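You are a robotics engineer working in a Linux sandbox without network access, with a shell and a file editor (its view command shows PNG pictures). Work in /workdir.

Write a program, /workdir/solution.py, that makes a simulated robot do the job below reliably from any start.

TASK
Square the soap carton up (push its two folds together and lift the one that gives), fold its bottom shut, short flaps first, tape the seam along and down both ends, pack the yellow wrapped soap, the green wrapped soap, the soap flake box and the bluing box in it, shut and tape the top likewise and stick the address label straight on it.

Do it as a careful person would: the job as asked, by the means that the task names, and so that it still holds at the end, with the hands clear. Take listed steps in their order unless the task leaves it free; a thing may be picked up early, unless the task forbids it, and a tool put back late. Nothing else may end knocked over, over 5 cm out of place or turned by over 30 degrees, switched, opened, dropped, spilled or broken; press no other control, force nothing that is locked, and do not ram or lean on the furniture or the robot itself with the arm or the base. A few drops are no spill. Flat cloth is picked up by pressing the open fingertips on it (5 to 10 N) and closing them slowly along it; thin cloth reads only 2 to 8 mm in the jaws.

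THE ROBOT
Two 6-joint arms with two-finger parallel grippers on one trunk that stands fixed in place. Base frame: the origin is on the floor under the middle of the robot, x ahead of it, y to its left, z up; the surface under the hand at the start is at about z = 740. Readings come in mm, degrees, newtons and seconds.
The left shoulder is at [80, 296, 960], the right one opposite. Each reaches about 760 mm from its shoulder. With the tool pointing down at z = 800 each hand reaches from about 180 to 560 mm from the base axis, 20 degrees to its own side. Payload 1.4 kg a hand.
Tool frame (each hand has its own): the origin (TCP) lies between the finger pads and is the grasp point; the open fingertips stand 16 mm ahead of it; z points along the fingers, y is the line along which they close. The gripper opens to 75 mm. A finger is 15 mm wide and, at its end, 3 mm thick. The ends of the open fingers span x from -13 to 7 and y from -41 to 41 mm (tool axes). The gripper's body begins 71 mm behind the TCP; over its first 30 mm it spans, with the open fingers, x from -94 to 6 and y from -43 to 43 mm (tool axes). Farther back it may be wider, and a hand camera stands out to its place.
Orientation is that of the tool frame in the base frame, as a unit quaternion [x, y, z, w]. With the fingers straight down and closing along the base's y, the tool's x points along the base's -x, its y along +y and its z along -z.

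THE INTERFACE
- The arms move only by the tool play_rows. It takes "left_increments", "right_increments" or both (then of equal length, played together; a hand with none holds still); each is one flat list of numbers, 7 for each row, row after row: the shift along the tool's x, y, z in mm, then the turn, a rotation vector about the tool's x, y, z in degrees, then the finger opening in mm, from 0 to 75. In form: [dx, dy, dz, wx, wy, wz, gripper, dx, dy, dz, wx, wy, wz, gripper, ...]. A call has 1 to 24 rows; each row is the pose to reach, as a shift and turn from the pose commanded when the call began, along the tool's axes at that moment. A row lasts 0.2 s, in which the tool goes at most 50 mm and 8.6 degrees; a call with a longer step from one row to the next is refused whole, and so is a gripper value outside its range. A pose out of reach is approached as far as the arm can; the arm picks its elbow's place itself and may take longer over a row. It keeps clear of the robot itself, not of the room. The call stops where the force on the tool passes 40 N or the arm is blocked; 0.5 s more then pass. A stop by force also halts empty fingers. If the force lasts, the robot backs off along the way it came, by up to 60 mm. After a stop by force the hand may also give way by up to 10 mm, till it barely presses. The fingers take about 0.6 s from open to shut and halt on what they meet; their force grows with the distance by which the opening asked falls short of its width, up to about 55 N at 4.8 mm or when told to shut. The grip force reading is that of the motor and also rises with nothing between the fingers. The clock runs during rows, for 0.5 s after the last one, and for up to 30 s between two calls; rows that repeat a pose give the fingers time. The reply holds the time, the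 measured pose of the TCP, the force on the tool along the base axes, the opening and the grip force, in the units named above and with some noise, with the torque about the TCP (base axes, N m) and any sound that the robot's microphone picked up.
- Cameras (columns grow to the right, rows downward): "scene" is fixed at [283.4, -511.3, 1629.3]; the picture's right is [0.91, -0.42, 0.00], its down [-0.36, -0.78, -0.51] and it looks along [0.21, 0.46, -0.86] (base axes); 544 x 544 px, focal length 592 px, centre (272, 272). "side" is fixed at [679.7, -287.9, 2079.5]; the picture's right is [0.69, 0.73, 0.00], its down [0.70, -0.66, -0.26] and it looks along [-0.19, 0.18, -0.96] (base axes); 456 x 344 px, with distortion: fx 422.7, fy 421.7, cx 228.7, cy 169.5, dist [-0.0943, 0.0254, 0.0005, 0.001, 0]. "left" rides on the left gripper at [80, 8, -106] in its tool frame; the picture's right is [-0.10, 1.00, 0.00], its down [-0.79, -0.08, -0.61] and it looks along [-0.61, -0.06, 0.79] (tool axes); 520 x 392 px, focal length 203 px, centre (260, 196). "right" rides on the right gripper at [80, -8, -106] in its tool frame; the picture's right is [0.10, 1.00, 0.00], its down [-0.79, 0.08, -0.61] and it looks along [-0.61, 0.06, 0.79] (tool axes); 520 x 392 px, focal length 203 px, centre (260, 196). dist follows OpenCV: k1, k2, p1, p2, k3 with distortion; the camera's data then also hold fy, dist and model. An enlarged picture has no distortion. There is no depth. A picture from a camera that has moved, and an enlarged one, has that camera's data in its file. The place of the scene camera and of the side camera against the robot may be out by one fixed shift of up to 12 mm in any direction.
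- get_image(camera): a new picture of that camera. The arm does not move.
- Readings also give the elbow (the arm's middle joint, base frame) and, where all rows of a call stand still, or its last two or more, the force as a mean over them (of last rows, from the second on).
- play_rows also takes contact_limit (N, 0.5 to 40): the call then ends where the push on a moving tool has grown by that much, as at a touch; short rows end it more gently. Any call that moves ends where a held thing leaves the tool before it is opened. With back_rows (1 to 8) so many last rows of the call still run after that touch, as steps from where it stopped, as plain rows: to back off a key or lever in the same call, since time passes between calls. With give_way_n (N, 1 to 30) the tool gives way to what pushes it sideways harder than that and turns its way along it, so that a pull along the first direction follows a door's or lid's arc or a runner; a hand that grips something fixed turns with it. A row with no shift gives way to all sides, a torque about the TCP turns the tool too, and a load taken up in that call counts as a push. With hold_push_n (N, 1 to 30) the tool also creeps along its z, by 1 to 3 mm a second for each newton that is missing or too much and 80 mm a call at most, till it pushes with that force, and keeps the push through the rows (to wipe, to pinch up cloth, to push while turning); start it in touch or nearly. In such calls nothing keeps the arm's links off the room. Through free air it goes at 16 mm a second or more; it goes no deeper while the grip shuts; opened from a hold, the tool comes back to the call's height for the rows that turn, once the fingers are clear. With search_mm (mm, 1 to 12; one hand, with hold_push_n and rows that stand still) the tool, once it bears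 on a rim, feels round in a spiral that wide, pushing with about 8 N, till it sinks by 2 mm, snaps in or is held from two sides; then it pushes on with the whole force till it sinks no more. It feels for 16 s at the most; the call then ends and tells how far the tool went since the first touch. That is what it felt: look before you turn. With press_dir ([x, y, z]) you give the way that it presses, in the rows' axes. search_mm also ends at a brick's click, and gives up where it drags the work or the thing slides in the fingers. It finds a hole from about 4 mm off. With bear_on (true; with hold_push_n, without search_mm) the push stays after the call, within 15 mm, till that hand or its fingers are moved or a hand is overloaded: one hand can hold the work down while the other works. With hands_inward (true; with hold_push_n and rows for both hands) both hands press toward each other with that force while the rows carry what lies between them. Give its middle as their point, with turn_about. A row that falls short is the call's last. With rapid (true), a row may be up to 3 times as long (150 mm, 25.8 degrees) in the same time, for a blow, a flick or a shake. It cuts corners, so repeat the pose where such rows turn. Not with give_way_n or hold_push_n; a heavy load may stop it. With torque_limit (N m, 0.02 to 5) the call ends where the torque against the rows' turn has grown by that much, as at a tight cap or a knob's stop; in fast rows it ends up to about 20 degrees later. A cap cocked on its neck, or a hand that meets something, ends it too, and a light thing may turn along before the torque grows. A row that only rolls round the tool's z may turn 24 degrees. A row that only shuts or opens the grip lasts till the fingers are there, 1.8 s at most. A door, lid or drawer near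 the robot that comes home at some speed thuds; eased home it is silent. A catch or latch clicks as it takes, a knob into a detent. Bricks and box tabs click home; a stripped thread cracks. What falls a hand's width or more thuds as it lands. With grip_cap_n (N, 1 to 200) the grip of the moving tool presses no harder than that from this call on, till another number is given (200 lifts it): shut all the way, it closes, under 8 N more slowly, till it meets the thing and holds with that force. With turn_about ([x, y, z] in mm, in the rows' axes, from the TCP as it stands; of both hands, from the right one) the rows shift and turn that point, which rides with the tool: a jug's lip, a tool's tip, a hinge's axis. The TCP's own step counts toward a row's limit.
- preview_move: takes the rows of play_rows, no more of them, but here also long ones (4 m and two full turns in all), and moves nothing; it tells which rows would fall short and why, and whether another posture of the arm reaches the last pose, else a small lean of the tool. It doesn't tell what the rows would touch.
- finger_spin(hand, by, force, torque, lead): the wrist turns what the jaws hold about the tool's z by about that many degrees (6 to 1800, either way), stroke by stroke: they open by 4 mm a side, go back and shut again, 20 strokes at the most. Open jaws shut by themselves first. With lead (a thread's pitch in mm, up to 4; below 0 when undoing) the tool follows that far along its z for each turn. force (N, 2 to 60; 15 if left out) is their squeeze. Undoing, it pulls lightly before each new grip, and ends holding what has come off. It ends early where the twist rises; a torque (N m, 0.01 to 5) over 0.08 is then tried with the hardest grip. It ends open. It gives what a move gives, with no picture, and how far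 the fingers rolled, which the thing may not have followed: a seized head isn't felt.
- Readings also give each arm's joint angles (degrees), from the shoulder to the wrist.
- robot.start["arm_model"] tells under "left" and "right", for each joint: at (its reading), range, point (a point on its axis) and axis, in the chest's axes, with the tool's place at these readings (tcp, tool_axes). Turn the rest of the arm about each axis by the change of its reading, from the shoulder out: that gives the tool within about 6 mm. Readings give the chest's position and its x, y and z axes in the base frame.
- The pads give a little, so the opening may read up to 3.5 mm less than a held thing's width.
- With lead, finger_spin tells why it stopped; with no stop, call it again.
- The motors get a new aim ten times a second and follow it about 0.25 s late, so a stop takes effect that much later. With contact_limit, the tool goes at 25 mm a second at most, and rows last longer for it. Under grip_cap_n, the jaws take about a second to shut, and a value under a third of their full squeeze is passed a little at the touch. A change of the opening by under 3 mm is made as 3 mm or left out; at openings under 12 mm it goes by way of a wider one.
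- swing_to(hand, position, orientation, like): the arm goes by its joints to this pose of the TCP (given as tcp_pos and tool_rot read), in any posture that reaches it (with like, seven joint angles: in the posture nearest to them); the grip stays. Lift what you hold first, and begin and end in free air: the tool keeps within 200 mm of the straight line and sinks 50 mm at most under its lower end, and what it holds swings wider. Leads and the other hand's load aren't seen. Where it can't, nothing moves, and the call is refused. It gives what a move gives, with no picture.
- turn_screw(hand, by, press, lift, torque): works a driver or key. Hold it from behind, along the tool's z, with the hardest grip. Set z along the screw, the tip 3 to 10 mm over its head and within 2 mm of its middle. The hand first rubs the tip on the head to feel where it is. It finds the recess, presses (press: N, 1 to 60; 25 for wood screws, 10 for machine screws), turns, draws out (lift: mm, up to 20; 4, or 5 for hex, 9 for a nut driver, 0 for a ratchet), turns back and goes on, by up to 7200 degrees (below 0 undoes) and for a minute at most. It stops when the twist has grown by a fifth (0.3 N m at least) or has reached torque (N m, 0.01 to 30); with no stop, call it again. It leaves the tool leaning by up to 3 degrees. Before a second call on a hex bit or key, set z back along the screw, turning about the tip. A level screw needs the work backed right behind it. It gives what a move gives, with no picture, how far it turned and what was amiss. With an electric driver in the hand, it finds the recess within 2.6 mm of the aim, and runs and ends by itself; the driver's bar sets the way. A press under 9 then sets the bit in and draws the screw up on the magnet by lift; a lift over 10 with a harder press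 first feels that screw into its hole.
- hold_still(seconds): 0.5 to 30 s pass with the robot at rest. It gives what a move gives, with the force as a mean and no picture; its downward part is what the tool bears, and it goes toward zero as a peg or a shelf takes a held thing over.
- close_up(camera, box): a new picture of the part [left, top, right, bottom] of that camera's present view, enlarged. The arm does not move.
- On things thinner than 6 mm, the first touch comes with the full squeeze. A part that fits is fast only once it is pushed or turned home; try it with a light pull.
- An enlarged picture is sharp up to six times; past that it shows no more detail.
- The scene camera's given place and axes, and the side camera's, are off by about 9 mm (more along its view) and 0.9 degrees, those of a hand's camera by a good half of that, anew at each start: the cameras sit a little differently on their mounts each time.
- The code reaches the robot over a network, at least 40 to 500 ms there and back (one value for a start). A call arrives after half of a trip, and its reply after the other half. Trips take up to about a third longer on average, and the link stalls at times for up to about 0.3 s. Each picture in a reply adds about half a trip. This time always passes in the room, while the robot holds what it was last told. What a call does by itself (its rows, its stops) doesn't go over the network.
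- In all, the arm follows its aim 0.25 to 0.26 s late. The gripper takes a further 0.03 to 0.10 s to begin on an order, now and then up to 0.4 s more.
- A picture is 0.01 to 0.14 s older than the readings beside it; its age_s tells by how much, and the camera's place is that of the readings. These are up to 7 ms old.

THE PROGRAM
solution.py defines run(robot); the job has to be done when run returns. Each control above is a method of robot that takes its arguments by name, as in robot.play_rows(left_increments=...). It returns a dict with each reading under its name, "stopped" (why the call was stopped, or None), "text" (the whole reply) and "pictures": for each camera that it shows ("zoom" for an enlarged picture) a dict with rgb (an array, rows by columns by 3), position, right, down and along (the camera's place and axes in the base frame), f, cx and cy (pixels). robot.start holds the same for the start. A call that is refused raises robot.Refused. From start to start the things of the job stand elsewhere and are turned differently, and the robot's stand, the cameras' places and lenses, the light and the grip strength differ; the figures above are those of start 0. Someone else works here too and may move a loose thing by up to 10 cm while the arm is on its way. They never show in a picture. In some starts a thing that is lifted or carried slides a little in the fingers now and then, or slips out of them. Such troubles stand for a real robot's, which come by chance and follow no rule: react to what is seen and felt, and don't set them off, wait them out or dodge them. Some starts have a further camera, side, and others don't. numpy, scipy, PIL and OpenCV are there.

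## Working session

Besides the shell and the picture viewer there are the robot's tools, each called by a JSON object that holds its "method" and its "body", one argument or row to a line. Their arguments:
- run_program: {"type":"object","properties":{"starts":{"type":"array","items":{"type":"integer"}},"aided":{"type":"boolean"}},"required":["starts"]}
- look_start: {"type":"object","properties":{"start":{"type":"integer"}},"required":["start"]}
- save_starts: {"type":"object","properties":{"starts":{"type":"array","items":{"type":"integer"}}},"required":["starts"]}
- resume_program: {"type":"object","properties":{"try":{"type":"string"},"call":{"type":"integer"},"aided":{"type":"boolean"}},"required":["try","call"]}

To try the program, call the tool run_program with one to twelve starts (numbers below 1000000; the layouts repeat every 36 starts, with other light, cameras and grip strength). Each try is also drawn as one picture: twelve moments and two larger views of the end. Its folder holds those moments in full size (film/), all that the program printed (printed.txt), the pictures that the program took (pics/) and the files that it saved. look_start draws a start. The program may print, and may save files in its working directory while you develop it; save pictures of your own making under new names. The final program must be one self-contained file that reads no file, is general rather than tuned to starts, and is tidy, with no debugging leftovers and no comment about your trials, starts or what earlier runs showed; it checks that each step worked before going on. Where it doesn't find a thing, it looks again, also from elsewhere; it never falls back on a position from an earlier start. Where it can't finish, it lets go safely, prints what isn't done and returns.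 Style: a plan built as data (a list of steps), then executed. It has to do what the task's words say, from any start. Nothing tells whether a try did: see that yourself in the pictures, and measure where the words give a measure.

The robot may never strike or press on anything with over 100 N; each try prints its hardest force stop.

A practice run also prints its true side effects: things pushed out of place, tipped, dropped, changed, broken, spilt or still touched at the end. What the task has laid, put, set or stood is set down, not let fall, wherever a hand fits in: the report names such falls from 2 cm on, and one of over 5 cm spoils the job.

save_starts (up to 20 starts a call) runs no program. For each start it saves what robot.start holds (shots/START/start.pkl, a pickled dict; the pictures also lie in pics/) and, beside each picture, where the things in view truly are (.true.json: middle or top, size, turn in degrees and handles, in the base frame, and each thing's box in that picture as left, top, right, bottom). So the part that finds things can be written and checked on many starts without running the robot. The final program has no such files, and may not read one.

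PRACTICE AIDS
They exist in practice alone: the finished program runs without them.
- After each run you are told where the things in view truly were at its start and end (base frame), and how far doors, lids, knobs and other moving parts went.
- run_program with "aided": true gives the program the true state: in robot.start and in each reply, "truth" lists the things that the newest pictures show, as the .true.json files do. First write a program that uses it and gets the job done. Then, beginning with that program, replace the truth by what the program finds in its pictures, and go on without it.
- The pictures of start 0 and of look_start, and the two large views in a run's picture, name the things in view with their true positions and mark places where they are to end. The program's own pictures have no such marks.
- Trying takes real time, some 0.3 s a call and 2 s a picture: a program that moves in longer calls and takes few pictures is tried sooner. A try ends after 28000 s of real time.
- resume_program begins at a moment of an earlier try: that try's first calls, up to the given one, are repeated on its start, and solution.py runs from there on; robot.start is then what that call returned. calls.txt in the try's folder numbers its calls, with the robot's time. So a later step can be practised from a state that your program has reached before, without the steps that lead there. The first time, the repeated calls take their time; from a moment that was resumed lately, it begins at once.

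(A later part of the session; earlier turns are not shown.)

{"method": "run_program", "body": {
  "starts": [54,56,57,58,60,61,62,63,64,69,70,71],
  "aided": true
}}

```text
start 54: the program ran to its end; ended at 53 s after 20 calls; force stops 0; side effects: none; picture: runs/070_start54/film.png
truly, at the start (base frame, mm): soap carton middle [499.0, -187.0, 742.0], turned -88.0 degrees; wrapped soap middle [400.0, 96.0, 759.0], turned -40.0 degrees; soap carton inside top [454.0, -188.0, 828.0], turned -88.0 degrees; wrapped soap middle [477.0, 1.0, 759.0], turned -178.0 degrees; soap flake box middle [527.0, 155.0, 759.0], turned -148.0 degrees; bluing box middle [400.0, 210.0, 756.0], turned 156.0 degrees; address label middle [653.0, 83.0, 815.0], turned -96.0 degrees; soap carton left bottom flap middle [407.0, -155.0, 749.0], turned to 0.0 degrees (shut 90.0, open 0.0); soap carton front bottom flap middle [405.0, -190.0, 742.0], turned to 0.0 degrees (shut 90.0, open 0.0); soap carton left wall middle [497.0, -151.0, 749.0], turned to 2.0 degrees (shut 90.0, open 0.0); soap carton back bottom flap middle [412.0, -360.0, 752.0], turned to 0.0 degrees (shut 90.0, open 0.0); soap carton left top flap middle [587.0, -148.0, 749.0], turned to 0.0 degrees (shut 90.0, open 0.0); soap carton right bottom flap middle [417.0, -395.0, 745.0], turned to -0.0 degrees (shut 90.0, open 0.0); soap carton back wall middle [506.0, -356.0, 752.0], turned to 178.0 degrees (shut 90.0, open 0.0); soap carton front top flap middle [592.0, -183.0, 742.0], turned to 0.0 degrees (shut 90.0, open 0.0); soap carton right wall middle [507.0, -392.0, 745.0], turned to 2.0 degrees (shut 90.0, open 0.0)
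truly, at the end (base frame, mm): soap carton middle [499.0, -187.0, 742.0], turned -88.0 degrees; wrapped soap middle [400.0, 96.0, 759.0], turned -40.0 degrees; soap carton inside top [454.0, -188.0, 828.0], turned -88.0 degrees; wrapped soap middle [477.0, 1.0, 759.0], turned -178.0 degrees; soap flake box middle [527.0, 155.0, 759.0], turned -148.0 degrees; bluing box middle [400.0, 210.0, 756.0], turned 156.0 degrees; address label middle [653.0, 83.0, 815.0], turned -96.0 degrees; soap carton left bottom flap middle [407.0, -155.0, 749.0], turned to 0.0 degrees (shut 90.0, open 0.0); soap carton front bottom flap middle [405.0, -190.0, 742.0], turned to 0.0 degrees (shut 90.0, open 0.0); soap carton left wall middle [497.0, -151.0, 749.0], turned to 2.0 degrees (shut 90.0, open 0.0); soap carton left top flap middle [587.0, -148.0, 749.0], turned to 0.0 degrees (shut 90.0, open 0.0); soap carton front top flap middle [592.0, -183.0, 742.0], turned to 0.0 degrees (shut 90.0, open 0.0); soap carton back bottom flap middle [412.0, -360.0, 752.0], turned to 0.0 degrees (shut 90.0, open 0.0); soap carton back wall middle [506.0, -356.0, 752.0], turned to 178.0 degrees (shut 90.0, open 0.0); label feeder middle [679.0, 80.0, 777.0], turned -96.0 degrees; soap carton right bottom flap middle [417.0, -395.0, 745.0], turned to -0.0 degrees (shut 90.0, open 0.0)
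truly, parts that move: soap carton left bottom flap turns from 90 (shut) to 0 (open) degrees: 0 at the start, 0 to 0 on the way, 0 at the end; soap carton front bottom flap turns from 90 (shut) to 0 (open) degrees: 0 at the start, 0 to 0 on the way, 0 at the end; soap carton left wall turns from 90 (shut) to 0 (open) degrees: 2 at the start, 2 to 2 on the way, 2 at the end; soap carton back bottom flap turns from 90 (shut) to 0 (open) degrees: 0 at the start, 0 to 0 on the way, 0 at the end; soap carton left top flap turns from 90 (shut) to 0 (open) degrees: 0 at the start, 0 to 0 on the way, 0 at the end; soap carton right bottom flap turns from 90 (shut) to 0 (open) degrees: -0 at the start, -0 to -0 on the way, -0 at the end; soap carton back wall turns from 90 (shut) to 0 (open) degrees: 178 at the start, 178 to 178 on the way, 178 at the end; soap carton front top flap turns from 90 (shut) to 0 (open) degrees: 0 at the start, 0 to 0 on the way, 0 at the end
The carton is packed, taped and labelled.

start 56: the program ran to its end; ended at 54 s after 20 calls; force stops 0; side effects: none; picture: runs/070_start56/film.png
truly, at the start (base frame, mm): wrapped soap middle [420.0, 37.0, 759.0], turned -86.0 degrees; soap carton inside top [471.0, -165.0, 828.0], turned -94.0 degrees; wrapped soap middle [359.0, 154.0, 759.0], turned 96.0 degrees; soap flake box middle [525.0, 40.0, 759.0], turned 0.0 degrees; bluing box middle [446.0, 178.0, 756.0], turned -59.0 degrees; address label middle [645.0, 95.0, 815.0], turned -90.0 degrees; soap carton left bottom flap middle [429.0, -127.0, 749.0], turned to 0.0 degrees (shut 90.0, open 0.0); soap carton front bottom flap middle [422.0, -161.0, 742.0], turned to 0.0 degrees (shut 90.0, open 0.0); soap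 carton back bottom flap middle [411.0, -331.0, 752.0], turned to 0.0 degrees (shut 90.0, open 0.0); soap carton left wall middle [518.0, -133.0, 749.0], turned to 2.0 degrees (shut 90.0, open 0.0); soap carton right bottom flap middle [413.0, -366.0, 745.0], turned to -0.0 degrees (shut 90.0, open 0.0); soap carton back wall middle [505.0, -337.0, 752.0], turned to 178.0 degrees (shut 90.0, open 0.0); soap carton left top flap middle [608.0, -139.0, 749.0], turned to 0.0 degrees (shut 90.0, open 0.0); soap carton right wall middle [502.0, -372.0, 745.0], turned to 2.0 degrees (shut 90.0, open 0.0); soap carton front top flap middle [610.0, -174.0, 742.0], turned to 0.0 degrees (shut 90.0, open 0.0); soap carton back top flap middle [598.0, -343.0, 752.0], turned to 0.0 degrees (shut 90.0, open 0.0)
truly, at the end (base frame, mm): soap carton middle [516.0, -168.0, 742.0], turned -94.0 degrees; wrapped soap middle [420.0, 37.0, 759.0], turned -86.0 degrees; soap carton inside top [471.0, -165.0, 828.0], turned -94.0 degrees; wrapped soap middle [359.0, 154.0, 759.0], turned 96.0 degrees; soap flake box middle [525.0, 40.0, 759.0], turned 0.0 degrees; bluing box middle [446.0, 178.0, 756.0], turned -59.0 degrees; address label middle [645.0, 95.0, 815.0], turned -90.0 degrees; soap carton left bottom flap middle [429.0, -127.0, 749.0], turned to 0.0 degrees (shut 90.0, open 0.0); soap carton front bottom flap middle [422.0, -161.0, 742.0], turned to 0.0 degrees (shut 90.0, open 0.0); soap carton left wall middle [518.0, -133.0, 749.0], turned to 2.0 degrees (shut 90.0, open 0.0); soap carton back bottom flap middle [411.0, -331.0, 752.0], turned to 0.0 degrees (shut 90.0, open 0.0); soap carton left top flap middle [608.0, -139.0, 749.0], turned to 0.0 degrees (shut 90.0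, open 0.0); soap carton front top flap middle [610.0, -174.0, 742.0], turned to 0.0 degrees (shut 90.0, open 0.0); soap carton right bottom flap middle [413.0, -366.0, 745.0], turned to -0.0 degrees (shut 90.0, open 0.0); soap carton back wall middle [505.0, -337.0, 752.0], turned to 178.0 degrees (shut 90.0, open 0.0); label feeder middle [671.0, 95.0, 777.0], turned -90.0 degrees
truly, parts that move: soap carton left bottom flap turns from 90 (shut) to 0 (open) degrees: 0 at the start, 0 to 0 on the way, 0 at the end; soap carton front bottom flap turns from 90 (shut) to 0 (open) degrees: 0 at the start, 0 to 0 on the way, 0 at the end; soap carton back bottom flap turns from 90 (shut) to 0 (open) degrees: 0 at the start, 0 to 0 on the way, 0 at the end; soap carton left wall turns from 90 (shut) to 0 (open) degrees: 2 at the start, 2 to 2 on the way, 2 at the end; soap carton right bottom flap turns from 90 (shut) to 0 (open) degrees: -0 at the start, -0 to -0 on the way, -0 at the end; soap carton back wall turns from 90 (shut) to 0 (open) degrees: 178 at the start, 178 to 178 on the way, 178 at the end; soap carton left top flap turns from 90 (shut) to 0 (open) degrees: 0 at the start, 0 to 0 on the way, 0 at the end; soap carton right wall turns from 90 (shut) to 0 (open) degrees: 2 at the start, 2 to 2 on the way, 2 at the end
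The carton is packed, taped and labelled.

start 57: the program ran to its end; ended at 52 s after 20 calls; force stops 0; side effects: none; picture: runs/070_start57/film.png
truly, at the start (base frame, mm): soap carton middle [541.0, -116.0, 742.0], turned -95.0 degrees; wrapped soap middle [436.0, 177.0, 759.0], turned 4.0 degrees; soap carton inside top [497.0, -112.0, 828.0], turned -95.0 degrees; wrapped soap middle [481.0, 76.0, 759.0], turned -93.0 degrees; soap flake box middle [362.0, 27.0, 759.0], turned 85.0 degrees; bluing box middle [293.0, 190.0, 756.0], turned -65.0 degrees; address label middle [577.0, 165.0, 815.0], turned -98.0 degrees; soap carton front bottom flap middle [448.0, -108.0, 742.0], turned to 0.0 degrees (shut 90.0, open 0.0); soap carton left bottom flap middle [455.0, -73.0, 749.0], turned to 0.0 degrees (shut 90.0, open 0.0); soap carton back bottom flap middle [433.0, -277.0, 752.0], turned to 0.0 degrees (shut 90.0, open 0.0); label feeder middle [603.0, 162.0, 777.0], turned -98.0 degrees; soap carton left wall middle [544.0, -81.0, 749.0], turned to 2.0 degrees (shut 90.0, open 0.0); soap carton back wall middle [526.0, -286.0, 752.0], turned to 178.0 degrees (shut 90.0, open 0.0); soap carton left top flap middle [634.0, -89.0, 749.0], turned to 0.0 degrees (shut 90.0, open 0.0); soap carton front top flap middle [635.0, -125.0, 742.0], turned to 0.0 degrees (shut 90.0, open 0.0); soap carton back top flap middle [620.0, -294.0, 752.0], turned to 0.0 degrees (shut 90.0, open 0.0)
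truly, at the end (base frame, mm): soap carton middle [541.0, -116.0, 742.0], turned -95.0 degrees; wrapped soap middle [436.0, 177.0, 759.0], turned 4.0 degrees; soap carton inside top [497.0, -112.0, 828.0], turned -95.0 degrees; wrapped soap middle [481.0, 76.0, 759.0], turned -93.0 degrees; soap flake box middle [362.0, 27.0, 759.0], turned 85.0 degrees; bluing box middle [293.0, 190.0, 756.0], turned -65.0 degrees; address label middle [577.0, 165.0, 815.0], turned -98.0 degrees; soap carton left bottom flap middle [455.0, -73.0, 749.0], turned to 0.0 degrees (shut 90.0, open 0.0); soap carton front bottom flap middle [448.0, -108.0, 742.0], turned to 0.0 degrees (shut 90.0, open 0.0); soap carton left wall middle [544.0, -81.0, 749.0], turned to 2.0 degrees (shut 90.0, open 0.0); soap carton back bottom flap middle [433.0, -277.0, 752.0], turned to 0.0 degrees (shut 90.0, open 0.0); label feeder middle [603.0, 162.0, 777.0], turned -98.0 degrees; soap carton back wall middle [526.0, -286.0, 752.0], turned to 178.0 degrees (shut 90.0, open 0.0); soap carton left top flap middle [634.0, -89.0, 749.0], turned to 0.0 degrees (shut 90.0, open 0.0); soap carton front top flap middle [635.0, -125.0, 742.0], turned to 0.0 degrees (shut 90.0, open 0.0); soap carton back top flap middle [620.0, -294.0, 752.0], turned to 0.0 degrees (shut 90.0, open 0.0)
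truly, parts that move: soap carton front bottom flap turns from 90 (shut) to 0 (open) degrees: 0 at the start, 0 to 0 on the way, 0 at the end; soap carton left bottom flap turns from 90 (shut) to 0 (open) degrees: 0 at the start, 0 to 0 on the way, 0 at the end; soap carton back bottom flap turns from 90 (shut) to 0 (open) degrees: 0 at the start, 0 to 0 on the way, 0 at the end; soap carton left wall turns from 90 (shut) to 0 (open) degrees: 2 at the start, 2 to 2 on the way, 2 at the end; soap carton back wall turns from 90 (shut) to 0 (open) degrees: 178 at the start, 178 to 178 on the way, 178 at the end; soap carton left top flap turns from 90 (shut) to 0 (open) degrees: 0 at the start, 0 to 0 on the way, 0 at the end; soap carton front top flap turns from 90 (shut) to 0 (open) degrees: 0 at the start, 0 to 0 on the way, 0 at the end; soap carton back top flap turns from 90 (shut) to 0 (open) degrees: 0 at the start, 0 to 0 on the way, 0 at the end
The carton is packed, taped and labelled.

start 58: the program ran to its end; ended at 56 s after 20 calls; force stops 0; side effects: none; picture: runs/070_start58/film.png
truly, at the start (base frame, mm): soap carton middle [500.0, -115.0, 742.0], turned -90.0 degrees; wrapped soap middle [375.0, 59.0, 759.0], turned -33.0 degrees; soap carton inside top [455.0, -115.0, 828.0], turned -90.0 degrees; wrapped soap middle [369.0, 181.0, 759.0], turned -29.0 degrees; soap flake box middle [572.0, 91.0, 759.0], turned -81.0 degrees; bluing box middle [479.0, 178.0, 756.0], turned 92.0 degrees; address label middle [666.0, 145.0, 815.0], turned -91.0 degrees; soap carton front bottom flap middle [406.0, -115.0, 742.0], turned to 0.0 degrees (shut 90.0, open 0.0); soap carton left bottom flap middle [410.0, -80.0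, 749.0], turned to 0.0 degrees (shut 90.0, open 0.0); soap carton back bottom flap middle [406.0, -285.0, 752.0], turned to 0.0 degrees (shut 90.0, open 0.0); soap carton left wall middle [500.0, -80.0, 749.0], turned to 2.0 degrees (shut 90.0, open 0.0); soap carton back wall middle [500.0, -285.0, 752.0], turned to 178.0 degrees (shut 90.0, open 0.0); soap carton left top flap middle [590.0, -80.0, 749.0], turned to 0.0 degrees (shut 90.0, open 0.0); soap carton front top flap middle [594.0, -115.0, 742.0], turned to 0.0 degrees (shut 90.0, open 0.0); soap carton back top flap middle [594.0, -285.0, 752.0], turned to 0.0 degrees (shut 90.0, open 0.0)
truly, at the end (base frame, mm): soap carton middle [500.0, -115.0, 742.0], turned -90.0 degrees; wrapped soap middle [375.0, 59.0, 759.0], turned -33.0 degrees; soap carton inside top [455.0, -115.0, 828.0], turned -90.0 degrees; wrapped soap middle [369.0, 181.0, 759.0], turned -29.0 degrees; soap flake box middle [572.0, 91.0, 759.0], turned -81.0 degrees; bluing box middle [479.0, 178.0, 756.0], turned 92.0 degrees; address label middle [666.0, 145.0, 815.0], turned -91.0 degrees; soap carton left bottom flap middle [410.0, -80.0, 749.0], turned to 0.0 degrees (shut 90.0, open 0.0); soap carton front bottom flap middle [406.0, -115.0, 742.0], turned to 0.0 degrees (shut 90.0, open 0.0); soap carton left wall middle [500.0, -80.0, 749.0], turned to 2.0 degrees (shut 90.0, open 0.0); soap carton back bottom flap middle [406.0, -285.0, 752.0], turned to 0.0 degrees (shut 90.0, open 0.0); soap carton left top flap middle [590.0, -80.0, 749.0], turned to 0.0 degrees (shut 90.0, open 0.0); soap carton back wall middle [500.0, -285.0, 752.0], turned to 178.0 degrees (shut 90.0, open 0.0); soap carton front top flap middle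 [594.0, -115.0, 742.0], turned to 0.0 degrees (shut 90.0, open 0.0); soap carton back top flap middle [594.0, -285.0, 752.0], turned to 0.0 degrees (shut 90.0, open 0.0); label feeder middle [692.0, 144.0, 777.0], turned -91.0 degrees
truly, parts that move: soap carton front bottom flap turns from 90 (shut) to 0 (open) degrees: 0 at the start, 0 to 0 on the way, 0 at the end; soap carton left bottom flap turns from 90 (shut) to 0 (open) degrees: 0 at the start, 0 to 0 on the way, 0 at the end; soap carton back bottom flap turns from 90 (shut) to 0 (open) degrees: 0 at the start, 0 to 0 on the way, 0 at the end; soap carton left wall turns from 90 (shut) to 0 (open) degrees: 2 at the start, 2 to 2 on the way, 2 at the end; soap carton back wall turns from 90 (shut) to 0 (open) degrees: 178 at the start, 178 to 178 on the way, 178 at the end; soap carton left top flap turns from 90 (shut) to 0 (open) degrees: 0 at the start, 0 to 0 on the way, 0 at the end; soap carton front top flap turns from 90 (shut) to 0 (open) degrees: 0 at the start, 0 to 0 on the way, 0 at the end; soap carton back top flap turns from 90 (shut) to 0 (open) degrees: 0 at the start, 0 to 0 on the way, 0 at the end
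The carton is packed, taped and labelled.

start 60: the program ran to its end; ended at 56 s after 20 calls; force stops 0; side effects: none; picture: runs/070_start60/film.png
truly, at the start (base frame, mm): wrapped soap middle [377.0, 59.0, 759.0], turned -18.0 degrees; soap carton inside top [387.0, -139.0, 828.0], turned -71.0 degrees; wrapped soap middle [456.0, 286.0, 759.0], turned -130.0 degrees; soap flake box middle [535.0, 134.0, 759.0], turned 178.0 degrees; bluing box middle [625.0, 258.0, 756.0], turned -101.0 degrees; address label middle [667.0, 89.0, 815.0], turned -65.0 degrees; soap carton left bottom flap middle [333.0, -121.0, 749.0], turned to 0.0 degrees (shut 90.0, open 0.0); soap carton front bottom flap middle [341.0, -155.0, 742.0], turned to 0.0 degrees (shut 90.0, open 0.0); soap carton left wall middle [418.0, -91.0, 749.0], turned to 2.0 degrees (shut 90.0, open 0.0); soap carton left top flap middle [502.0, -61.0, 749.0], turned to 0.0 degrees (shut 90.0, open 0.0); soap carton back bottom flap middle [397.0, -316.0, 752.0], turned to 0.0 degrees (shut 90.0, open 0.0); soap carton front top flap middle [518.0, -93.0, 742.0], turned to 0.0 degrees (shut 90.0, open 0.0); soap carton back wall middle [486.0, -285.0, 752.0], turned to 178.0 degrees (shut 90.0, open 0.0); soap carton right bottom flap middle [413.0, -348.0, 745.0], turned to -0.0 degrees (shut 90.0, open 0.0); soap carton right wall middle [497.0, -318.0, 745.0], turned to 2.0 degrees (shut 90.0, open 0.0); soap carton back top flap middle [574.0, -253.0, 752.0], turned to 0.0 degrees (shut 90.0, open 0.0)
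truly, at the end (base frame, mm): soap carton middle [429.0, -124.0, 742.0], turned -71.0 degrees; wrapped soap middle [377.0, 59.0, 759.0], turned -18.0 degrees; soap carton inside top [387.0, -139.0, 828.0], turned -71.0 degrees; wrapped soap middle [456.0, 286.0, 759.0], turned -130.0 degrees; soap flake box middle [535.0, 134.0, 759.0], turned 178.0 degrees; bluing box middle [625.0, 258.0, 756.0], turned -101.0 degrees; address label middle [667.0, 89.0, 815.0], turned -65.0 degrees; soap carton left bottom flap middle [333.0, -121.0, 749.0], turned to 0.0 degrees (shut 90.0, open 0.0); soap carton left wall middle [418.0, -91.0, 749.0], turned to 2.0 degrees (shut 90.0, open 0.0); soap carton front bottom flap middle [341.0, -155.0, 742.0], turned to 0.0 degrees (shut 90.0, open 0.0); soap carton left top flap middle [502.0, -61.0, 749.0], turned to 0.0 degrees (shut 90.0, open 0.0); soap carton front top flap middle [518.0, -93.0, 742.0], turned to 0.0 degrees (shut 90.0, open 0.0); soap carton back bottom flap middle [397.0, -316.0, 752.0], turned to 0.0 degrees (shut 90.0, open 0.0); soap carton back wall middle [486.0, -285.0, 752.0], turned to 178.0 degrees (shut 90.0, open 0.0); soap carton right bottom flap middle [413.0, -348.0, 745.0], turned to -0.0 degrees (shut 90.0, open 0.0); soap carton back top flap middle [574.0, -253.0, 752.0], turned to 0.0 degrees (shut 90.0, open 0.0)
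truly, parts that move: soap carton left bottom flap turns from 90 (shut) to 0 (open) degrees: 0 at the start, 0 to 0 on the way, 0 at the end; soap carton front bottom flap turns from 90 (shut) to 0 (open) degrees: 0 at the start, 0 to 0 on the way, 0 at the end; soap carton left wall turns from 90 (shut) to 0 (open) degrees: 2 at the start, 2 to 2 on the way, 2 at the end; soap carton left top flap turns from 90 (shut) to 0 (open) degrees: 0 at the start, 0 to 0 on the way, 0 at the end; soap carton back bottom flap turns from 90 (shut) to 0 (open) degrees: 0 at the start, 0 to 0 on the way, 0 at the end; soap carton front top flap turns from 90 (shut) to 0 (open) degrees: 0 at the start, 0 to 0 on the way, 0 at the end; soap carton back wall turns from 90 (shut) to 0 (open) degrees: 178 at the start, 178 to 178 on the way, 178 at the end; soap carton right bottom flap turns from 90 (shut) to 0 (open) degrees: -0 at the start, -0 to -0 on the way, -0 at the end
The carton is packed, taped and labelled.

start 61: the program ran to its end; ended at 58 s after 20 calls; force stops 0; side effects: none; picture: runs/070_start61/film.png
truly, at the start (base frame, mm): soap carton middle [473.0, -199.0, 742.0], turned -78.0 degrees; wrapped soap middle [420.0, 21.0, 759.0], turned -176.0 degrees; soap carton inside top [429.0, -208.0, 828.0], turned -78.0 degrees; wrapped soap middle [438.0, 186.0, 759.0], turned -104.0 degrees; soap flake box middle [554.0, 53.0, 759.0], turned -1.0 degrees; bluing box middle [579.0, 229.0, 756.0], turned -71.0 degrees; address label middle [700.0, 101.0, 815.0], turned -97.0 degrees; soap carton left bottom flap middle [378.0, -183.0, 749.0], turned to 0.0 degrees (shut 90.0, open 0.0); soap carton front bottom flap middle [381.0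, -218.0, 742.0], turned to 0.0 degrees (shut 90.0, open 0.0); soap carton left wall middle [466.0, -164.0, 749.0], turned to 2.0 degrees (shut 90.0, open 0.0); soap carton left top flap middle [554.0, -146.0, 749.0], turned to 0.0 degrees (shut 90.0, open 0.0); soap carton back bottom flap middle [416.0, -384.0, 752.0], turned to 0.0 degrees (shut 90.0, open 0.0); soap carton front top flap middle [565.0, -180.0, 742.0], turned to 0.0 degrees (shut 90.0, open 0.0); soap carton back wall middle [508.0, -365.0, 752.0], turned to 178.0 degrees (shut 90.0, open 0.0)
truly, at the end (base frame, mm): soap carton middle [473.0, -199.0, 742.0], turned -78.0 degrees; wrapped soap middle [420.0, 21.0, 759.0], turned -176.0 degrees; soap carton inside top [429.0, -208.0, 828.0], turned -78.0 degrees; wrapped soap middle [438.0, 186.0, 759.0], turned -104.0 degrees; soap flake box middle [554.0, 53.0, 759.0], turned -1.0 degrees; bluing box middle [579.0, 229.0, 756.0], turned -71.0 degrees; address label middle [700.0, 101.0, 815.0], turned -97.0 degrees; soap carton left bottom flap middle [378.0, -183.0, 749.0], turned to 0.0 degrees (shut 90.0, open 0.0); soap carton left wall middle [466.0, -164.0, 749.0], turned to 2.0 degrees (shut 90.0, open 0.0); soap carton front bottom flap middle [381.0, -218.0, 742.0], turned to 0.0 degrees (shut 90.0, open 0.0); soap carton left top flap middle [554.0, -146.0, 749.0], turned to 0.0 degrees (shut 90.0, open 0.0); soap carton front top flap middle [565.0, -180.0, 742.0], turned to 0.0 degrees (shut 90.0, open 0.0); soap carton back bottom flap middle [416.0, -384.0, 752.0], turned to 0.0 degrees (shut 90.0, open 0.0); soap carton back wall middle [508.0, -365.0, 752.0], turned to 178.0 degrees (shut 90.0, open 0.0); soap carton back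 top flap middle [600.0, -346.0, 752.0], turned to 0.0 degrees (shut 90.0, open 0.0); label feeder middle [726.0, 98.0, 777.0], turned -97.0 degrees
truly, parts that move: soap carton left bottom flap turns from 90 (shut) to 0 (open) degrees: 0 at the start, 0 to 0 on the way, 0 at the end; soap carton front bottom flap turns from 90 (shut) to 0 (open) degrees: 0 at the start, 0 to 0 on the way, 0 at the end; soap carton left wall turns from 90 (shut) to 0 (open) degrees: 2 at the start, 2 to 2 on the way, 2 at the end; soap carton left top flap turns from 90 (shut) to 0 (open) degrees: 0 at the start, 0 to 0 on the way, 0 at the end; soap carton back bottom flap turns from 90 (shut) to 0 (open) degrees: 0 at the start, 0 to 0 on the way, 0 at the end; soap carton front top flap turns from 90 (shut) to 0 (open) degrees: 0 at the start, 0 to 0 on the way, 0 at the end; soap carton back wall turns from 90 (shut) to 0 (open) degrees: 178 at the start, 178 to 178 on the way, 178 at the end; soap carton back top flap turns from 90 (shut) to 0 (open) degrees: 0 at the start, 0 to 0 on the way, 0 at the end
The carton is packed, taped and labelled.

start 62: the program ran to its end; ended at 58 s after 20 calls; force stops 0; side effects: none; picture: runs/070_start62/film.png
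truly, at the start (base frame, mm): soap carton middle [495.0, -249.0, 742.0], turned -81.0 degrees; wrapped soap middle [470.0, 101.0, 759.0], turned 2.0 degrees; soap carton inside top [451.0, -256.0, 828.0], turned -81.0 degrees; wrapped soap middle [370.0, 197.0, 759.0], turned -160.0 degrees; soap flake box middle [506.0, -19.0, 759.0], turned 155.0 degrees; bluing box middle [337.0, 44.0, 756.0], turned 61.0 degrees; address label middle [576.0, 106.0, 815.0], turned -80.0 degrees; soap carton left bottom flap middle [401.0, -228.0, 749.0], turned to 0.0 degrees (shut 90.0, open 0.0); soap carton front bottom flap middle [402.0, -263.0, 742.0], turned to 0.0 degrees (shut 90.0, open 0.0); soap carton left wall middle [489.0, -214.0, 749.0], turned to 2.0 degrees (shut 90.0, open 0.0); soap carton left top flap middle [578.0, -200.0, 749.0], turned to 0.0 degrees (shut 90.0, open 0.0); soap carton back bottom flap middle [429.0, -431.0, 752.0], turned to 0.0 degrees (shut 90.0, open 0.0); soap carton front top flap middle [588.0, -234.0, 742.0], turned to 0.0 degrees (shut 90.0, open 0.0); soap carton back wall middle [522.0, -416.0, 752.0], turned to 178.0 degrees (shut 90.0, open 0.0); soap carton back top flap middle [614.0, -402.0, 752.0], turned to 0.0 degrees (shut 90.0, open 0.0); label feeder middle [601.0, 111.0, 777.0], turned -80.0 degrees
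truly, at the end (base frame, mm): soap carton middle [495.0, -249.0, 742.0], turned -81.0 degrees; wrapped soap middle [470.0, 101.0, 759.0], turned 2.0 degrees; soap carton inside top [451.0, -256.0, 828.0], turned -81.0 degrees; wrapped soap middle [370.0, 197.0, 759.0], turned -160.0 degrees; soap flake box middle [506.0, -19.0, 759.0], turned 155.0 degrees; bluing box middle [337.0, 44.0, 756.0], turned 61.0 degrees; address label middle [576.0, 106.0, 815.0], turned -80.0 degrees; soap carton left bottom flap middle [401.0, -228.0, 749.0], turned to 0.0 degrees (shut 90.0, open 0.0); soap carton left wall middle [489.0, -214.0, 749.0], turned to 2.0 degrees (shut 90.0, open 0.0); soap carton front bottom flap middle [402.0, -263.0, 742.0], turned to 0.0 degrees (shut 90.0, open 0.0); label feeder middle [601.0, 111.0, 777.0], turned -80.0 degrees; soap carton left top flap middle [578.0, -200.0, 749.0], turned to 0.0 degrees (shut 90.0, open 0.0); soap carton front top flap middle [588.0, -234.0, 742.0], turned to 0.0 degrees (shut 90.0, open 0.0); soap carton back bottom flap middle [429.0, -431.0, 752.0], turned to 0.0 degrees (shut 90.0, open 0.0); soap carton back wall middle [522.0, -416.0, 752.0], turned to 178.0 degrees (shut 90.0, open 0.0)
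truly, parts that move: soap carton left bottom flap turns from 90 (shut) to 0 (open) degrees: 0 at the start, 0 to 0 on the way, 0 at the end; soap carton front bottom flap turns from 90 (shut) to 0 (open) degrees: 0 at the start, 0 to 0 on the way, 0 at the end; soap carton left wall turns from 90 (shut) to 0 (open) degrees: 2 at the start, 2 to 2 on the way, 2 at the end; soap carton left top flap turns from 90 (shut) to 0 (open) degrees: 0 at the start, 0 to 0 on the way, 0 at the end; soap carton back bottom flap turns from 90 (shut) to 0 (open) degrees: 0 at the start, 0 to 0 on the way, 0 at the end; soap carton front top flap turns from 90 (shut) to 0 (open) degrees: 0 at the start, 0 to 0 on the way, 0 at the end; soap carton back wall turns from 90 (shut) to 0 (open) degrees: 178 at the start, 178 to 178 on the way, 178 at the end; soap carton back top flap turns from 90 (shut) to 0 (open) degrees: 0 at the start, 0 to 0 on the way, 0 at the end
The carton is packed, taped and labelled.

start 63: the program ran to its end; ended at 52 s after 20 calls; force stops 0; side effects: none; picture: runs/070_start63/film.png
truly, at the start (base frame, mm): soap carton middle [450.0, -165.0, 742.0], turned -90.0 degrees; wrapped soap middle [334.0, 88.0, 759.0], turned 53.0 degrees; soap carton inside top [405.0, -165.0, 828.0], turned -90.0 degrees; wrapped soap middle [441.0, 214.0, 759.0], turned -88.0 degrees; soap flake box middle [475.0, 40.0, 759.0], turned 0.0 degrees; bluing box middle [470.0, 125.0, 756.0], turned 0.0 degrees; address label middle [595.0, 95.0, 815.0], turned -90.0 degrees; soap carton left bottom flap middle [360.0, -130.0, 749.0], turned to 0.0 degrees (shut 90.0, open 0.0); soap carton front bottom flap middle [356.0, -165.0, 742.0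], turned to 0.0 degrees (shut 90.0, open 0.0); soap carton left wall middle [450.0, -130.0, 749.0], turned to 2.0 degrees (shut 90.0, open 0.0); soap carton back bottom flap middle [356.0, -335.0, 752.0], turned to 0.0 degrees (shut 90.0, open 0.0); soap carton left top flap middle [540.0, -130.0, 749.0], turned to 0.0 degrees (shut 90.0, open 0.0); soap carton back wall middle [450.0, -335.0, 752.0], turned to 178.0 degrees (shut 90.0, open 0.0); soap carton right bottom flap middle [360.0, -370.0, 745.0], turned to -0.0 degrees (shut 90.0, open 0.0); soap carton front top flap middle [544.0, -165.0, 742.0], turned to 0.0 degrees (shut 90.0, open 0.0); label feeder middle [621.0, 95.0, 777.0], turned -90.0 degrees
truly, at the end (base frame, mm): soap carton middle [450.0, -165.0, 742.0], turned -90.0 degrees; wrapped soap middle [334.0, 88.0, 759.0], turned 53.0 degrees; soap carton inside top [405.0, -165.0, 828.0], turned -90.0 degrees; wrapped soap middle [441.0, 214.0, 759.0], turned -88.0 degrees; soap flake box middle [475.0, 40.0, 759.0], turned 0.0 degrees; bluing box middle [470.0, 125.0, 756.0], turned 0.0 degrees; address label middle [595.0, 95.0, 815.0], turned -90.0 degrees; soap carton left bottom flap middle [360.0, -130.0, 749.0], turned to 0.0 degrees (shut 90.0, open 0.0); soap carton front bottom flap middle [356.0, -165.0, 742.0], turned to 0.0 degrees (shut 90.0, open 0.0); soap carton left wall middle [450.0, -130.0, 749.0], turned to 2.0 degrees (shut 90.0, open 0.0); soap carton left top flap middle [540.0, -130.0, 749.0], turned to 0.0 degrees (shut 90.0, open 0.0); soap carton front top flap middle [544.0, -165.0, 742.0], turned to 0.0 degrees (shut 90.0, open 0.0); soap carton back bottom flap middle [356.0, -335.0, 752.0], turned to 0.0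 degrees (shut 90.0, open 0.0); label feeder middle [621.0, 95.0, 777.0], turned -90.0 degrees; soap carton back wall middle [450.0, -335.0, 752.0], turned to 178.0 degrees (shut 90.0, open 0.0); soap carton right bottom flap middle [360.0, -370.0, 745.0], turned to -0.0 degrees (shut 90.0, open 0.0)
truly, parts that move: soap carton left bottom flap turns from 90 (shut) to 0 (open) degrees: 0 at the start, 0 to 0 on the way, 0 at the end; soap carton front bottom flap turns from 90 (shut) to 0 (open) degrees: 0 at the start, 0 to 0 on the way, 0 at the end; soap carton left wall turns from 90 (shut) to 0 (open) degrees: 2 at the start, 2 to 2 on the way, 2 at the end; soap carton back bottom flap turns from 90 (shut) to 0 (open) degrees: 0 at the start, 0 to 0 on the way, 0 at the end; soap carton left top flap turns from 90 (shut) to 0 (open) degrees: 0 at the start, 0 to 0 on the way, 0 at the end; soap carton back wall turns from 90 (shut) to 0 (open) degrees: 178 at the start, 178 to 178 on the way, 178 at the end; soap carton right bottom flap turns from 90 (shut) to 0 (open) degrees: -0 at the start, -0 to -0 on the way, -0 at the end; soap carton front top flap turns from 90 (shut) to 0 (open) degrees: 0 at the start, 0 to 0 on the way, 0 at the end
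The carton is packed, taped and labelled.

start 64: the program ran to its end; ended at 57 s after 20 calls; force stops 0; side effects: none; picture: runs/070_start64/film.png
truly, at the start (base frame, mm): soap carton middle [385.0, -211.0, 742.0], turned -108.0 degrees; wrapped soap middle [422.0, 85.0, 759.0], turned 168.0 degrees; soap carton inside top [343.0, -198.0, 828.0], turned -108.0 degrees; wrapped soap middle [302.0, 114.0, 759.0], turned -125.0 degrees; soap flake box middle [454.0, -6.0, 759.0], turned -24.0 degrees; bluing box middle [432.0, 264.0, 756.0], turned -29.0 degrees; address label middle [588.0, 57.0, 815.0], turned -109.0 degrees; soap carton left bottom flap middle [310.0, -151.0, 749.0], turned to 0.0 degrees (shut 90.0, open 0.0); soap carton front bottom flap middle [296.0, -183.0, 742.0], turned to 0.0 degrees (shut 90.0, open 0.0); soap carton left wall middle [396.0, -178.0, 749.0], turned to 2.0 degrees (shut 90.0, open 0.0); soap carton left top flap middle [482.0, -205.0, 749.0], turned to 0.0 degrees (shut 90.0, open 0.0); soap carton front top flap middle [475.0, -240.0, 742.0], turned to 0.0 degrees (shut 90.0, open 0.0); soap carton back bottom flap middle [244.0, -345.0, 752.0], turned to 0.0 degrees (shut 90.0, open 0.0); soap carton back wall middle [334.0, -373.0, 752.0], turned to 178.0 degrees (shut 90.0, open 0.0); soap carton back top flap middle [423.0, -402.0, 752.0], turned to 0.0 degrees (shut 90.0, open 0.0); label feeder middle [613.0, 49.0, 777.0], turned -109.0 degrees
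truly, at the end (base frame, mm): soap carton middle [385.0, -211.0, 742.0], turned -108.0 degrees; wrapped soap middle [422.0, 85.0, 759.0], turned 168.0 degrees; soap carton inside top [343.0, -198.0, 828.0], turned -108.0 degrees; wrapped soap middle [302.0, 114.0, 759.0], turned -125.0 degrees; soap flake box middle [454.0, -6.0, 759.0], turned -24.0 degrees; bluing box middle [432.0, 264.0, 756.0], turned -29.0 degrees; address label middle [588.0, 57.0, 815.0], turned -109.0 degrees; soap carton left bottom flap middle [310.0, -151.0, 749.0], turned to 0.0 degrees (shut 90.0, open 0.0); soap carton left wall middle [396.0, -178.0, 749.0], turned to 2.0 degrees (shut 90.0, open 0.0); soap carton front bottom flap middle [296.0, -183.0, 742.0], turned to 0.0 degrees (shut 90.0, open 0.0); soap carton left top flap middle [482.0, -205.0, 749.0], turned to 0.0 degrees (shut 90.0, open 0.0); soap carton front top flap middle [475.0, -240.0, 742.0], turned to 0.0 degrees (shut 90.0, open 0.0); label feeder middle [613.0, 49.0, 777.0], turned -109.0 degrees; soap carton back bottom flap middle [244.0, -345.0, 752.0], turned to 0.0 degrees (shut 90.0, open 0.0); soap carton back wall middle [334.0, -373.0, 752.0], turned to 178.0 degrees (shut 90.0, open 0.0); soap carton back top flap middle [423.0, -402.0, 752.0], turned to 0.0 degrees (shut 90.0, open 0.0)
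truly, parts that move: soap carton left bottom flap turns from 90 (shut) to 0 (open) degrees: 0 at the start, 0 to 0 on the way, 0 at the end; soap carton front bottom flap turns from 90 (shut) to 0 (open) degrees: 0 at the start, 0 to 0 on the way, 0 at the end; soap carton left wall turns from 90 (shut) to 0 (open) degrees: 2 at the start, 2 to 2 on the way, 2 at the end; soap carton left top flap turns from 90 (shut) to 0 (open) degrees: 0 at the start, 0 to 0 on the way, 0 at the end; soap carton front top flap turns from 90 (shut) to 0 (open) degrees: 0 at the start, 0 to 0 on the way, 0 at the end; soap carton back bottom flap turns from 90 (shut) to 0 (open) degrees: 0 at the start, 0 to 0 on the way, 0 at the end; soap carton back wall turns from 90 (shut) to 0 (open) degrees: 178 at the start, 178 to 178 on the way, 178 at the end; soap carton back top flap turns from 90 (shut) to 0 (open) degrees: 0 at the start, 0 to 0 on the way, 0 at the end
The carton is packed, taped and labelled.

start 69: the program ran to its end; ended at 54 s after 20 calls; force stops 0; side effects: none; picture: runs/070_start69/film.png
truly, at the start (base frame, mm): soap carton middle [311.0, -215.0, 742.0], turned -90.0 degrees; wrapped soap middle [307.0, -15.0, 759.0], turned 121.0 degrees; soap carton inside top [267.0, -214.0, 828.0], turned -90.0 degrees; wrapped soap middle [267.0, 155.0, 759.0], turned 37.0 degrees; soap flake box middle [461.0, -26.0, 759.0], turned -72.0 degrees; bluing box middle [395.0, 95.0, 756.0], turned -57.0 degrees; address label middle [504.0, 123.0, 815.0], turned -73.0 degrees; soap carton left wall middle [311.0, -179.0, 749.0], turned to 2.0 degrees (shut 90.0, open 0.0); soap carton left top flap middle [401.0, -180.0, 749.0],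 turned to 0.0 degrees (shut 90.0, open 0.0); soap carton front top flap middle [405.0, -215.0, 742.0], turned to 0.0 degrees (shut 90.0, open 0.0); soap carton left bottom flap middle [221.0, -179.0, 749.0], turned to 0.0 degrees (shut 90.0, open 0.0); soap carton front bottom flap middle [217.0, -214.0, 742.0], turned to 0.0 degrees (shut 90.0, open 0.0); soap carton back wall middle [310.0, -384.0, 752.0], turned to 178.0 degrees (shut 90.0, open 0.0); soap carton back top flap middle [404.0, -385.0, 752.0], turned to 0.0 degrees (shut 90.0, open 0.0); soap carton right wall middle [310.0, -420.0, 745.0], turned to 2.0 degrees (shut 90.0, open 0.0); label feeder middle [529.0, 131.0, 777.0], turned -73.0 degrees
truly, at the end (base frame, mm): soap carton middle [311.0, -215.0, 742.0], turned -90.0 degrees; wrapped soap middle [307.0, -15.0, 759.0], turned 121.0 degrees; soap carton inside top [267.0, -214.0, 828.0], turned -90.0 degrees; wrapped soap middle [267.0, 155.0, 759.0], turned 37.0 degrees; soap flake box middle [461.0, -26.0, 759.0], turned -72.0 degrees; bluing box middle [395.0, 95.0, 756.0], turned -57.0 degrees; address label middle [504.0, 123.0, 815.0], turned -73.0 degrees; soap carton left top flap middle [401.0, -180.0, 749.0], turned to 0.0 degrees (shut 90.0, open 0.0); soap carton left wall middle [311.0, -179.0, 749.0], turned to 2.0 degrees (shut 90.0, open 0.0); label feeder middle [529.0, 131.0, 777.0], turned -73.0 degrees; soap carton front top flap middle [405.0, -215.0, 742.0], turned to 0.0 degrees (shut 90.0, open 0.0); soap carton left bottom flap middle [221.0, -179.0, 749.0], turned to 0.0 degrees (shut 90.0, open 0.0); soap carton front bottom flap middle [217.0, -214.0, 742.0], turned to 0.0 degrees (shut 90.0, open 0.0); soap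 carton back top flap middle [404.0, -385.0, 752.0], turned to 0.0 degrees (shut 90.0, open 0.0); soap carton back wall middle [310.0, -384.0, 752.0], turned to 178.0 degrees (shut 90.0, open 0.0); soap carton back bottom flap middle [216.0, -384.0, 752.0], turned to 0.0 degrees (shut 90.0, open 0.0)
truly, parts that move: soap carton left wall turns from 90 (shut) to 0 (open) degrees: 2 at the start, 2 to 2 on the way, 2 at the end; soap carton left top flap turns from 90 (shut) to 0 (open) degrees: 0 at the start, 0 to 0 on the way, 0 at the end; soap carton front top flap turns from 90 (shut) to 0 (open) degrees: 0 at the start, 0 to 0 on the way, 0 at the end; soap carton left bottom flap turns from 90 (shut) to 0 (open) degrees: 0 at the start, 0 to 0 on the way, 0 at the end; soap carton front bottom flap turns from 90 (shut) to 0 (open) degrees: 0 at the start, 0 to 0 on the way, 0 at the end; soap carton back wall turns from 90 (shut) to 0 (open) degrees: 178 at the start, 178 to 178 on the way, 178 at the end; soap carton back top flap turns from 90 (shut) to 0 (open) degrees: 0 at the start, 0 to 0 on the way, 0 at the end; soap carton right wall turns from 90 (shut) to 0 (open) degrees: 2 at the start, 2 to 2 on the way, 2 at the end
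The carton is packed, taped and labelled.

start 70: the program ran to its end; ended at 53 s after 20 calls; force stops 0; side effects: none; picture: runs/070_start70/film.png
truly, at the start (base frame, mm): soap carton middle [537.0, -190.0, 742.0], turned -100.0 degrees; wrapped soap middle [449.0, 3.0, 759.0], turned 18.0 degrees; soap carton inside top [493.0, -183.0, 828.0], turned -100.0 degrees; wrapped soap middle [349.0, 28.0, 759.0], turned -91.0 degrees; soap flake box middle [551.0, 134.0, 759.0], turned 75.0 degrees; bluing box middle [464.0, 199.0, 756.0], turned -78.0 degrees; address label middle [657.0, 82.0, 815.0], turned -109.0 degrees; soap carton front bottom flap middle [444.0, -174.0, 742.0], turned to 0.0 degrees (shut 90.0, open 0.0); soap carton left bottom flap middle [454.0, -140.0, 749.0], turned to 0.0 degrees (shut 90.0, open 0.0); soap carton back bottom flap middle [415.0, -341.0, 752.0], turned to 0.0 degrees (shut 90.0, open 0.0); soap carton right bottom flap middle [413.0, -377.0, 745.0], turned to -0.0 degrees (shut 90.0, open 0.0); soap carton left wall middle [543.0, -156.0, 749.0], turned to 2.0 degrees (shut 90.0, open 0.0); soap carton back wall middle [507.0, -358.0, 752.0], turned to 178.0 degrees (shut 90.0, open 0.0); soap carton right wall middle [501.0, -393.0, 745.0], turned to 2.0 degrees (shut 90.0, open 0.0); soap carton left top flap middle [631.0, -171.0, 749.0], turned to 0.0 degrees (shut 90.0, open 0.0); soap carton front top flap middle [629.0, -207.0, 742.0], turned to 0.0 degrees (shut 90.0, open 0.0)
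truly, at the end (base frame, mm): soap carton middle [537.0, -190.0, 742.0], turned -100.0 degrees; wrapped soap middle [449.0, 3.0, 759.0], turned 18.0 degrees; soap carton inside top [493.0, -183.0, 828.0], turned -100.0 degrees; wrapped soap middle [349.0, 28.0, 759.0], turned -91.0 degrees; soap flake box middle [551.0, 134.0, 759.0], turned 75.0 degrees; bluing box middle [464.0, 199.0, 756.0], turned -78.0 degrees; address label middle [657.0, 82.0, 815.0], turned -109.0 degrees; soap carton left bottom flap middle [454.0, -140.0, 749.0], turned to 0.0 degrees (shut 90.0, open 0.0); soap carton front bottom flap middle [444.0, -174.0, 742.0], turned to 0.0 degrees (shut 90.0, open 0.0); soap carton left wall middle [543.0, -156.0, 749.0], turned to 2.0 degrees (shut 90.0, open 0.0); soap carton back bottom flap middle [415.0, -341.0, 752.0], turned to 0.0 degrees (shut 90.0, open 0.0); soap carton left top flap middle [631.0, -171.0, 749.0], turned to 0.0 degrees (shut 90.0, open 0.0); soap carton right bottom flap middle [413.0, -377.0, 745.0], turned to -0.0 degrees (shut 90.0, open 0.0); soap carton front top flap middle [629.0, -207.0, 742.0], turned to 0.0 degrees (shut 90.0, open 0.0); soap carton back wall middle [507.0, -358.0, 752.0], turned to 178.0 degrees (shut 90.0, open 0.0); label feeder middle [682.0, 74.0, 777.0], turned -109.0 degrees
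truly, parts that move: soap carton front bottom flap turns from 90 (shut) to 0 (open) degrees: 0 at the start, 0 to 0 on the way, 0 at the end; soap carton left bottom flap turns from 90 (shut) to 0 (open) degrees: 0 at the start, 0 to 0 on the way, 0 at the end; soap carton back bottom flap turns from 90 (shut) to 0 (open) degrees: 0 at the start, 0 to 0 on the way, 0 at the end; soap carton right bottom flap turns from 90 (shut) to 0 (open) degrees: -0 at the start, -0 to -0 on the way, -0 at the end; soap carton left wall turns from 90 (shut) to 0 (open) degrees: 2 at the start, 2 to 2 on the way, 2 at the end; soap carton back wall turns from 90 (shut) to 0 (open) degrees: 178 at the start, 178 to 178 on the way, 178 at the end; soap carton right wall turns from 90 (shut) to 0 (open) degrees: 2 at the start, 2 to 2 on the way, 2 at the end; soap carton left top flap turns from 90 (shut) to 0 (open) degrees: 0 at the start, 0 to 0 on the way, 0 at the end
The carton is packed, taped and labelled.

start 71: the program ran to its end; ended at 61 s after 20 calls; force stops 0; side effects: none; picture: runs/070_start71/film.png
truly, at the start (base frame, mm): soap carton middle [433.0, -142.0, 742.0], turned -95.0 degrees; wrapped soap middle [564.0, 37.0, 759.0], turned -137.0 degrees; soap carton inside top [389.0, -138.0, 828.0], turned -95.0 degrees; wrapped soap middle [468.0, 100.0, 759.0], turned -83.0 degrees; soap flake box middle [563.0, 216.0, 759.0], turned 166.0 degrees; bluing box middle [702.0, -70.0, 756.0], turned -27.0 degrees; address label middle [677.0, 132.0, 815.0], turned -85.0 degrees; soap carton front bottom flap middle [340.0, -134.0, 742.0], turned to 0.0 degrees (shut 90.0, open 0.0); soap carton left bottom flap middle [347.0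, -99.0, 749.0], turned to 0.0 degrees (shut 90.0, open 0.0); soap carton left wall middle [436.0, -107.0, 749.0], turned to 2.0 degrees (shut 90.0, open 0.0); soap carton back bottom flap middle [324.0, -303.0, 752.0], turned to 0.0 degrees (shut 90.0, open 0.0); soap carton back wall middle [418.0, -312.0, 752.0], turned to 178.0 degrees (shut 90.0, open 0.0); soap carton front top flap middle [527.0, -151.0, 742.0], turned to 0.0 degrees (shut 90.0, open 0.0); soap carton left top flap middle [526.0, -116.0, 749.0], turned to 0.0 degrees (shut 90.0, open 0.0); soap carton back top flap middle [511.0, -320.0, 752.0], turned to 0.0 degrees (shut 90.0, open 0.0)
truly, at the end (base frame, mm): soap carton middle [433.0, -142.0, 742.0], turned -95.0 degrees; wrapped soap middle [564.0, 37.0, 759.0], turned -137.0 degrees; soap carton inside top [389.0, -138.0, 828.0], turned -95.0 degrees; wrapped soap middle [468.0, 100.0, 759.0], turned -83.0 degrees; soap flake box middle [563.0, 216.0, 759.0], turned 166.0 degrees; bluing box middle [702.0, -70.0, 756.0], turned -27.0 degrees; address label middle [677.0, 132.0, 815.0], turned -85.0 degrees; soap carton left bottom flap middle [347.0, -99.0, 749.0], turned to 0.0 degrees (shut 90.0, open 0.0); soap carton front bottom flap middle [340.0, -134.0, 742.0], turned to 0.0 degrees (shut 90.0, open 0.0); soap carton left wall middle [436.0, -107.0, 749.0], turned to 2.0 degrees (shut 90.0, open 0.0); soap carton left top flap middle [526.0, -116.0, 749.0], turned to 0.0 degrees (shut 90.0, open 0.0); soap carton front top flap middle [527.0, -151.0, 742.0], turned to 0.0 degrees (shut 90.0, open 0.0); soap carton back bottom flap middle [324.0, -303.0, 752.0], turned to 0.0 degrees (shut 90.0, open 0.0); soap carton back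 wall middle [418.0, -312.0, 752.0], turned to 178.0 degrees (shut 90.0, open 0.0); soap carton back top flap middle [511.0, -320.0, 752.0], turned to 0.0 degrees (shut 90.0, open 0.0); label feeder middle [703.0, 134.0, 777.0], turned -85.0 degrees
truly, parts that move: soap carton front bottom flap turns from 90 (shut) to 0 (open) degrees: 0 at the start, 0 to 0 on the way, 0 at the end; soap carton left bottom flap turns from 90 (shut) to 0 (open) degrees: 0 at the start, 0 to 0 on the way, 0 at the end; soap carton left wall turns from 90 (shut) to 0 (open) degrees: 2 at the start, 2 to 2 on the way, 2 at the end; soap carton back bottom flap turns from 90 (shut) to 0 (open) degrees: 0 at the start, 0 to 0 on the way, 0 at the end; soap carton back wall turns from 90 (shut) to 0 (open) degrees: 178 at the start, 178 to 178 on the way, 178 at the end; soap carton front top flap turns from 90 (shut) to 0 (open) degrees: 0 at the start, 0 to 0 on the way, 0 at the end; soap carton left top flap turns from 90 (shut) to 0 (open) degrees: 0 at the start, 0 to 0 on the way, 0 at the end; soap carton back top flap turns from 90 (shut) to 0 (open) degrees: 0 at the start, 0 to 0 on the way, 0 at the end
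The carton is packed, taped and labelled.
```

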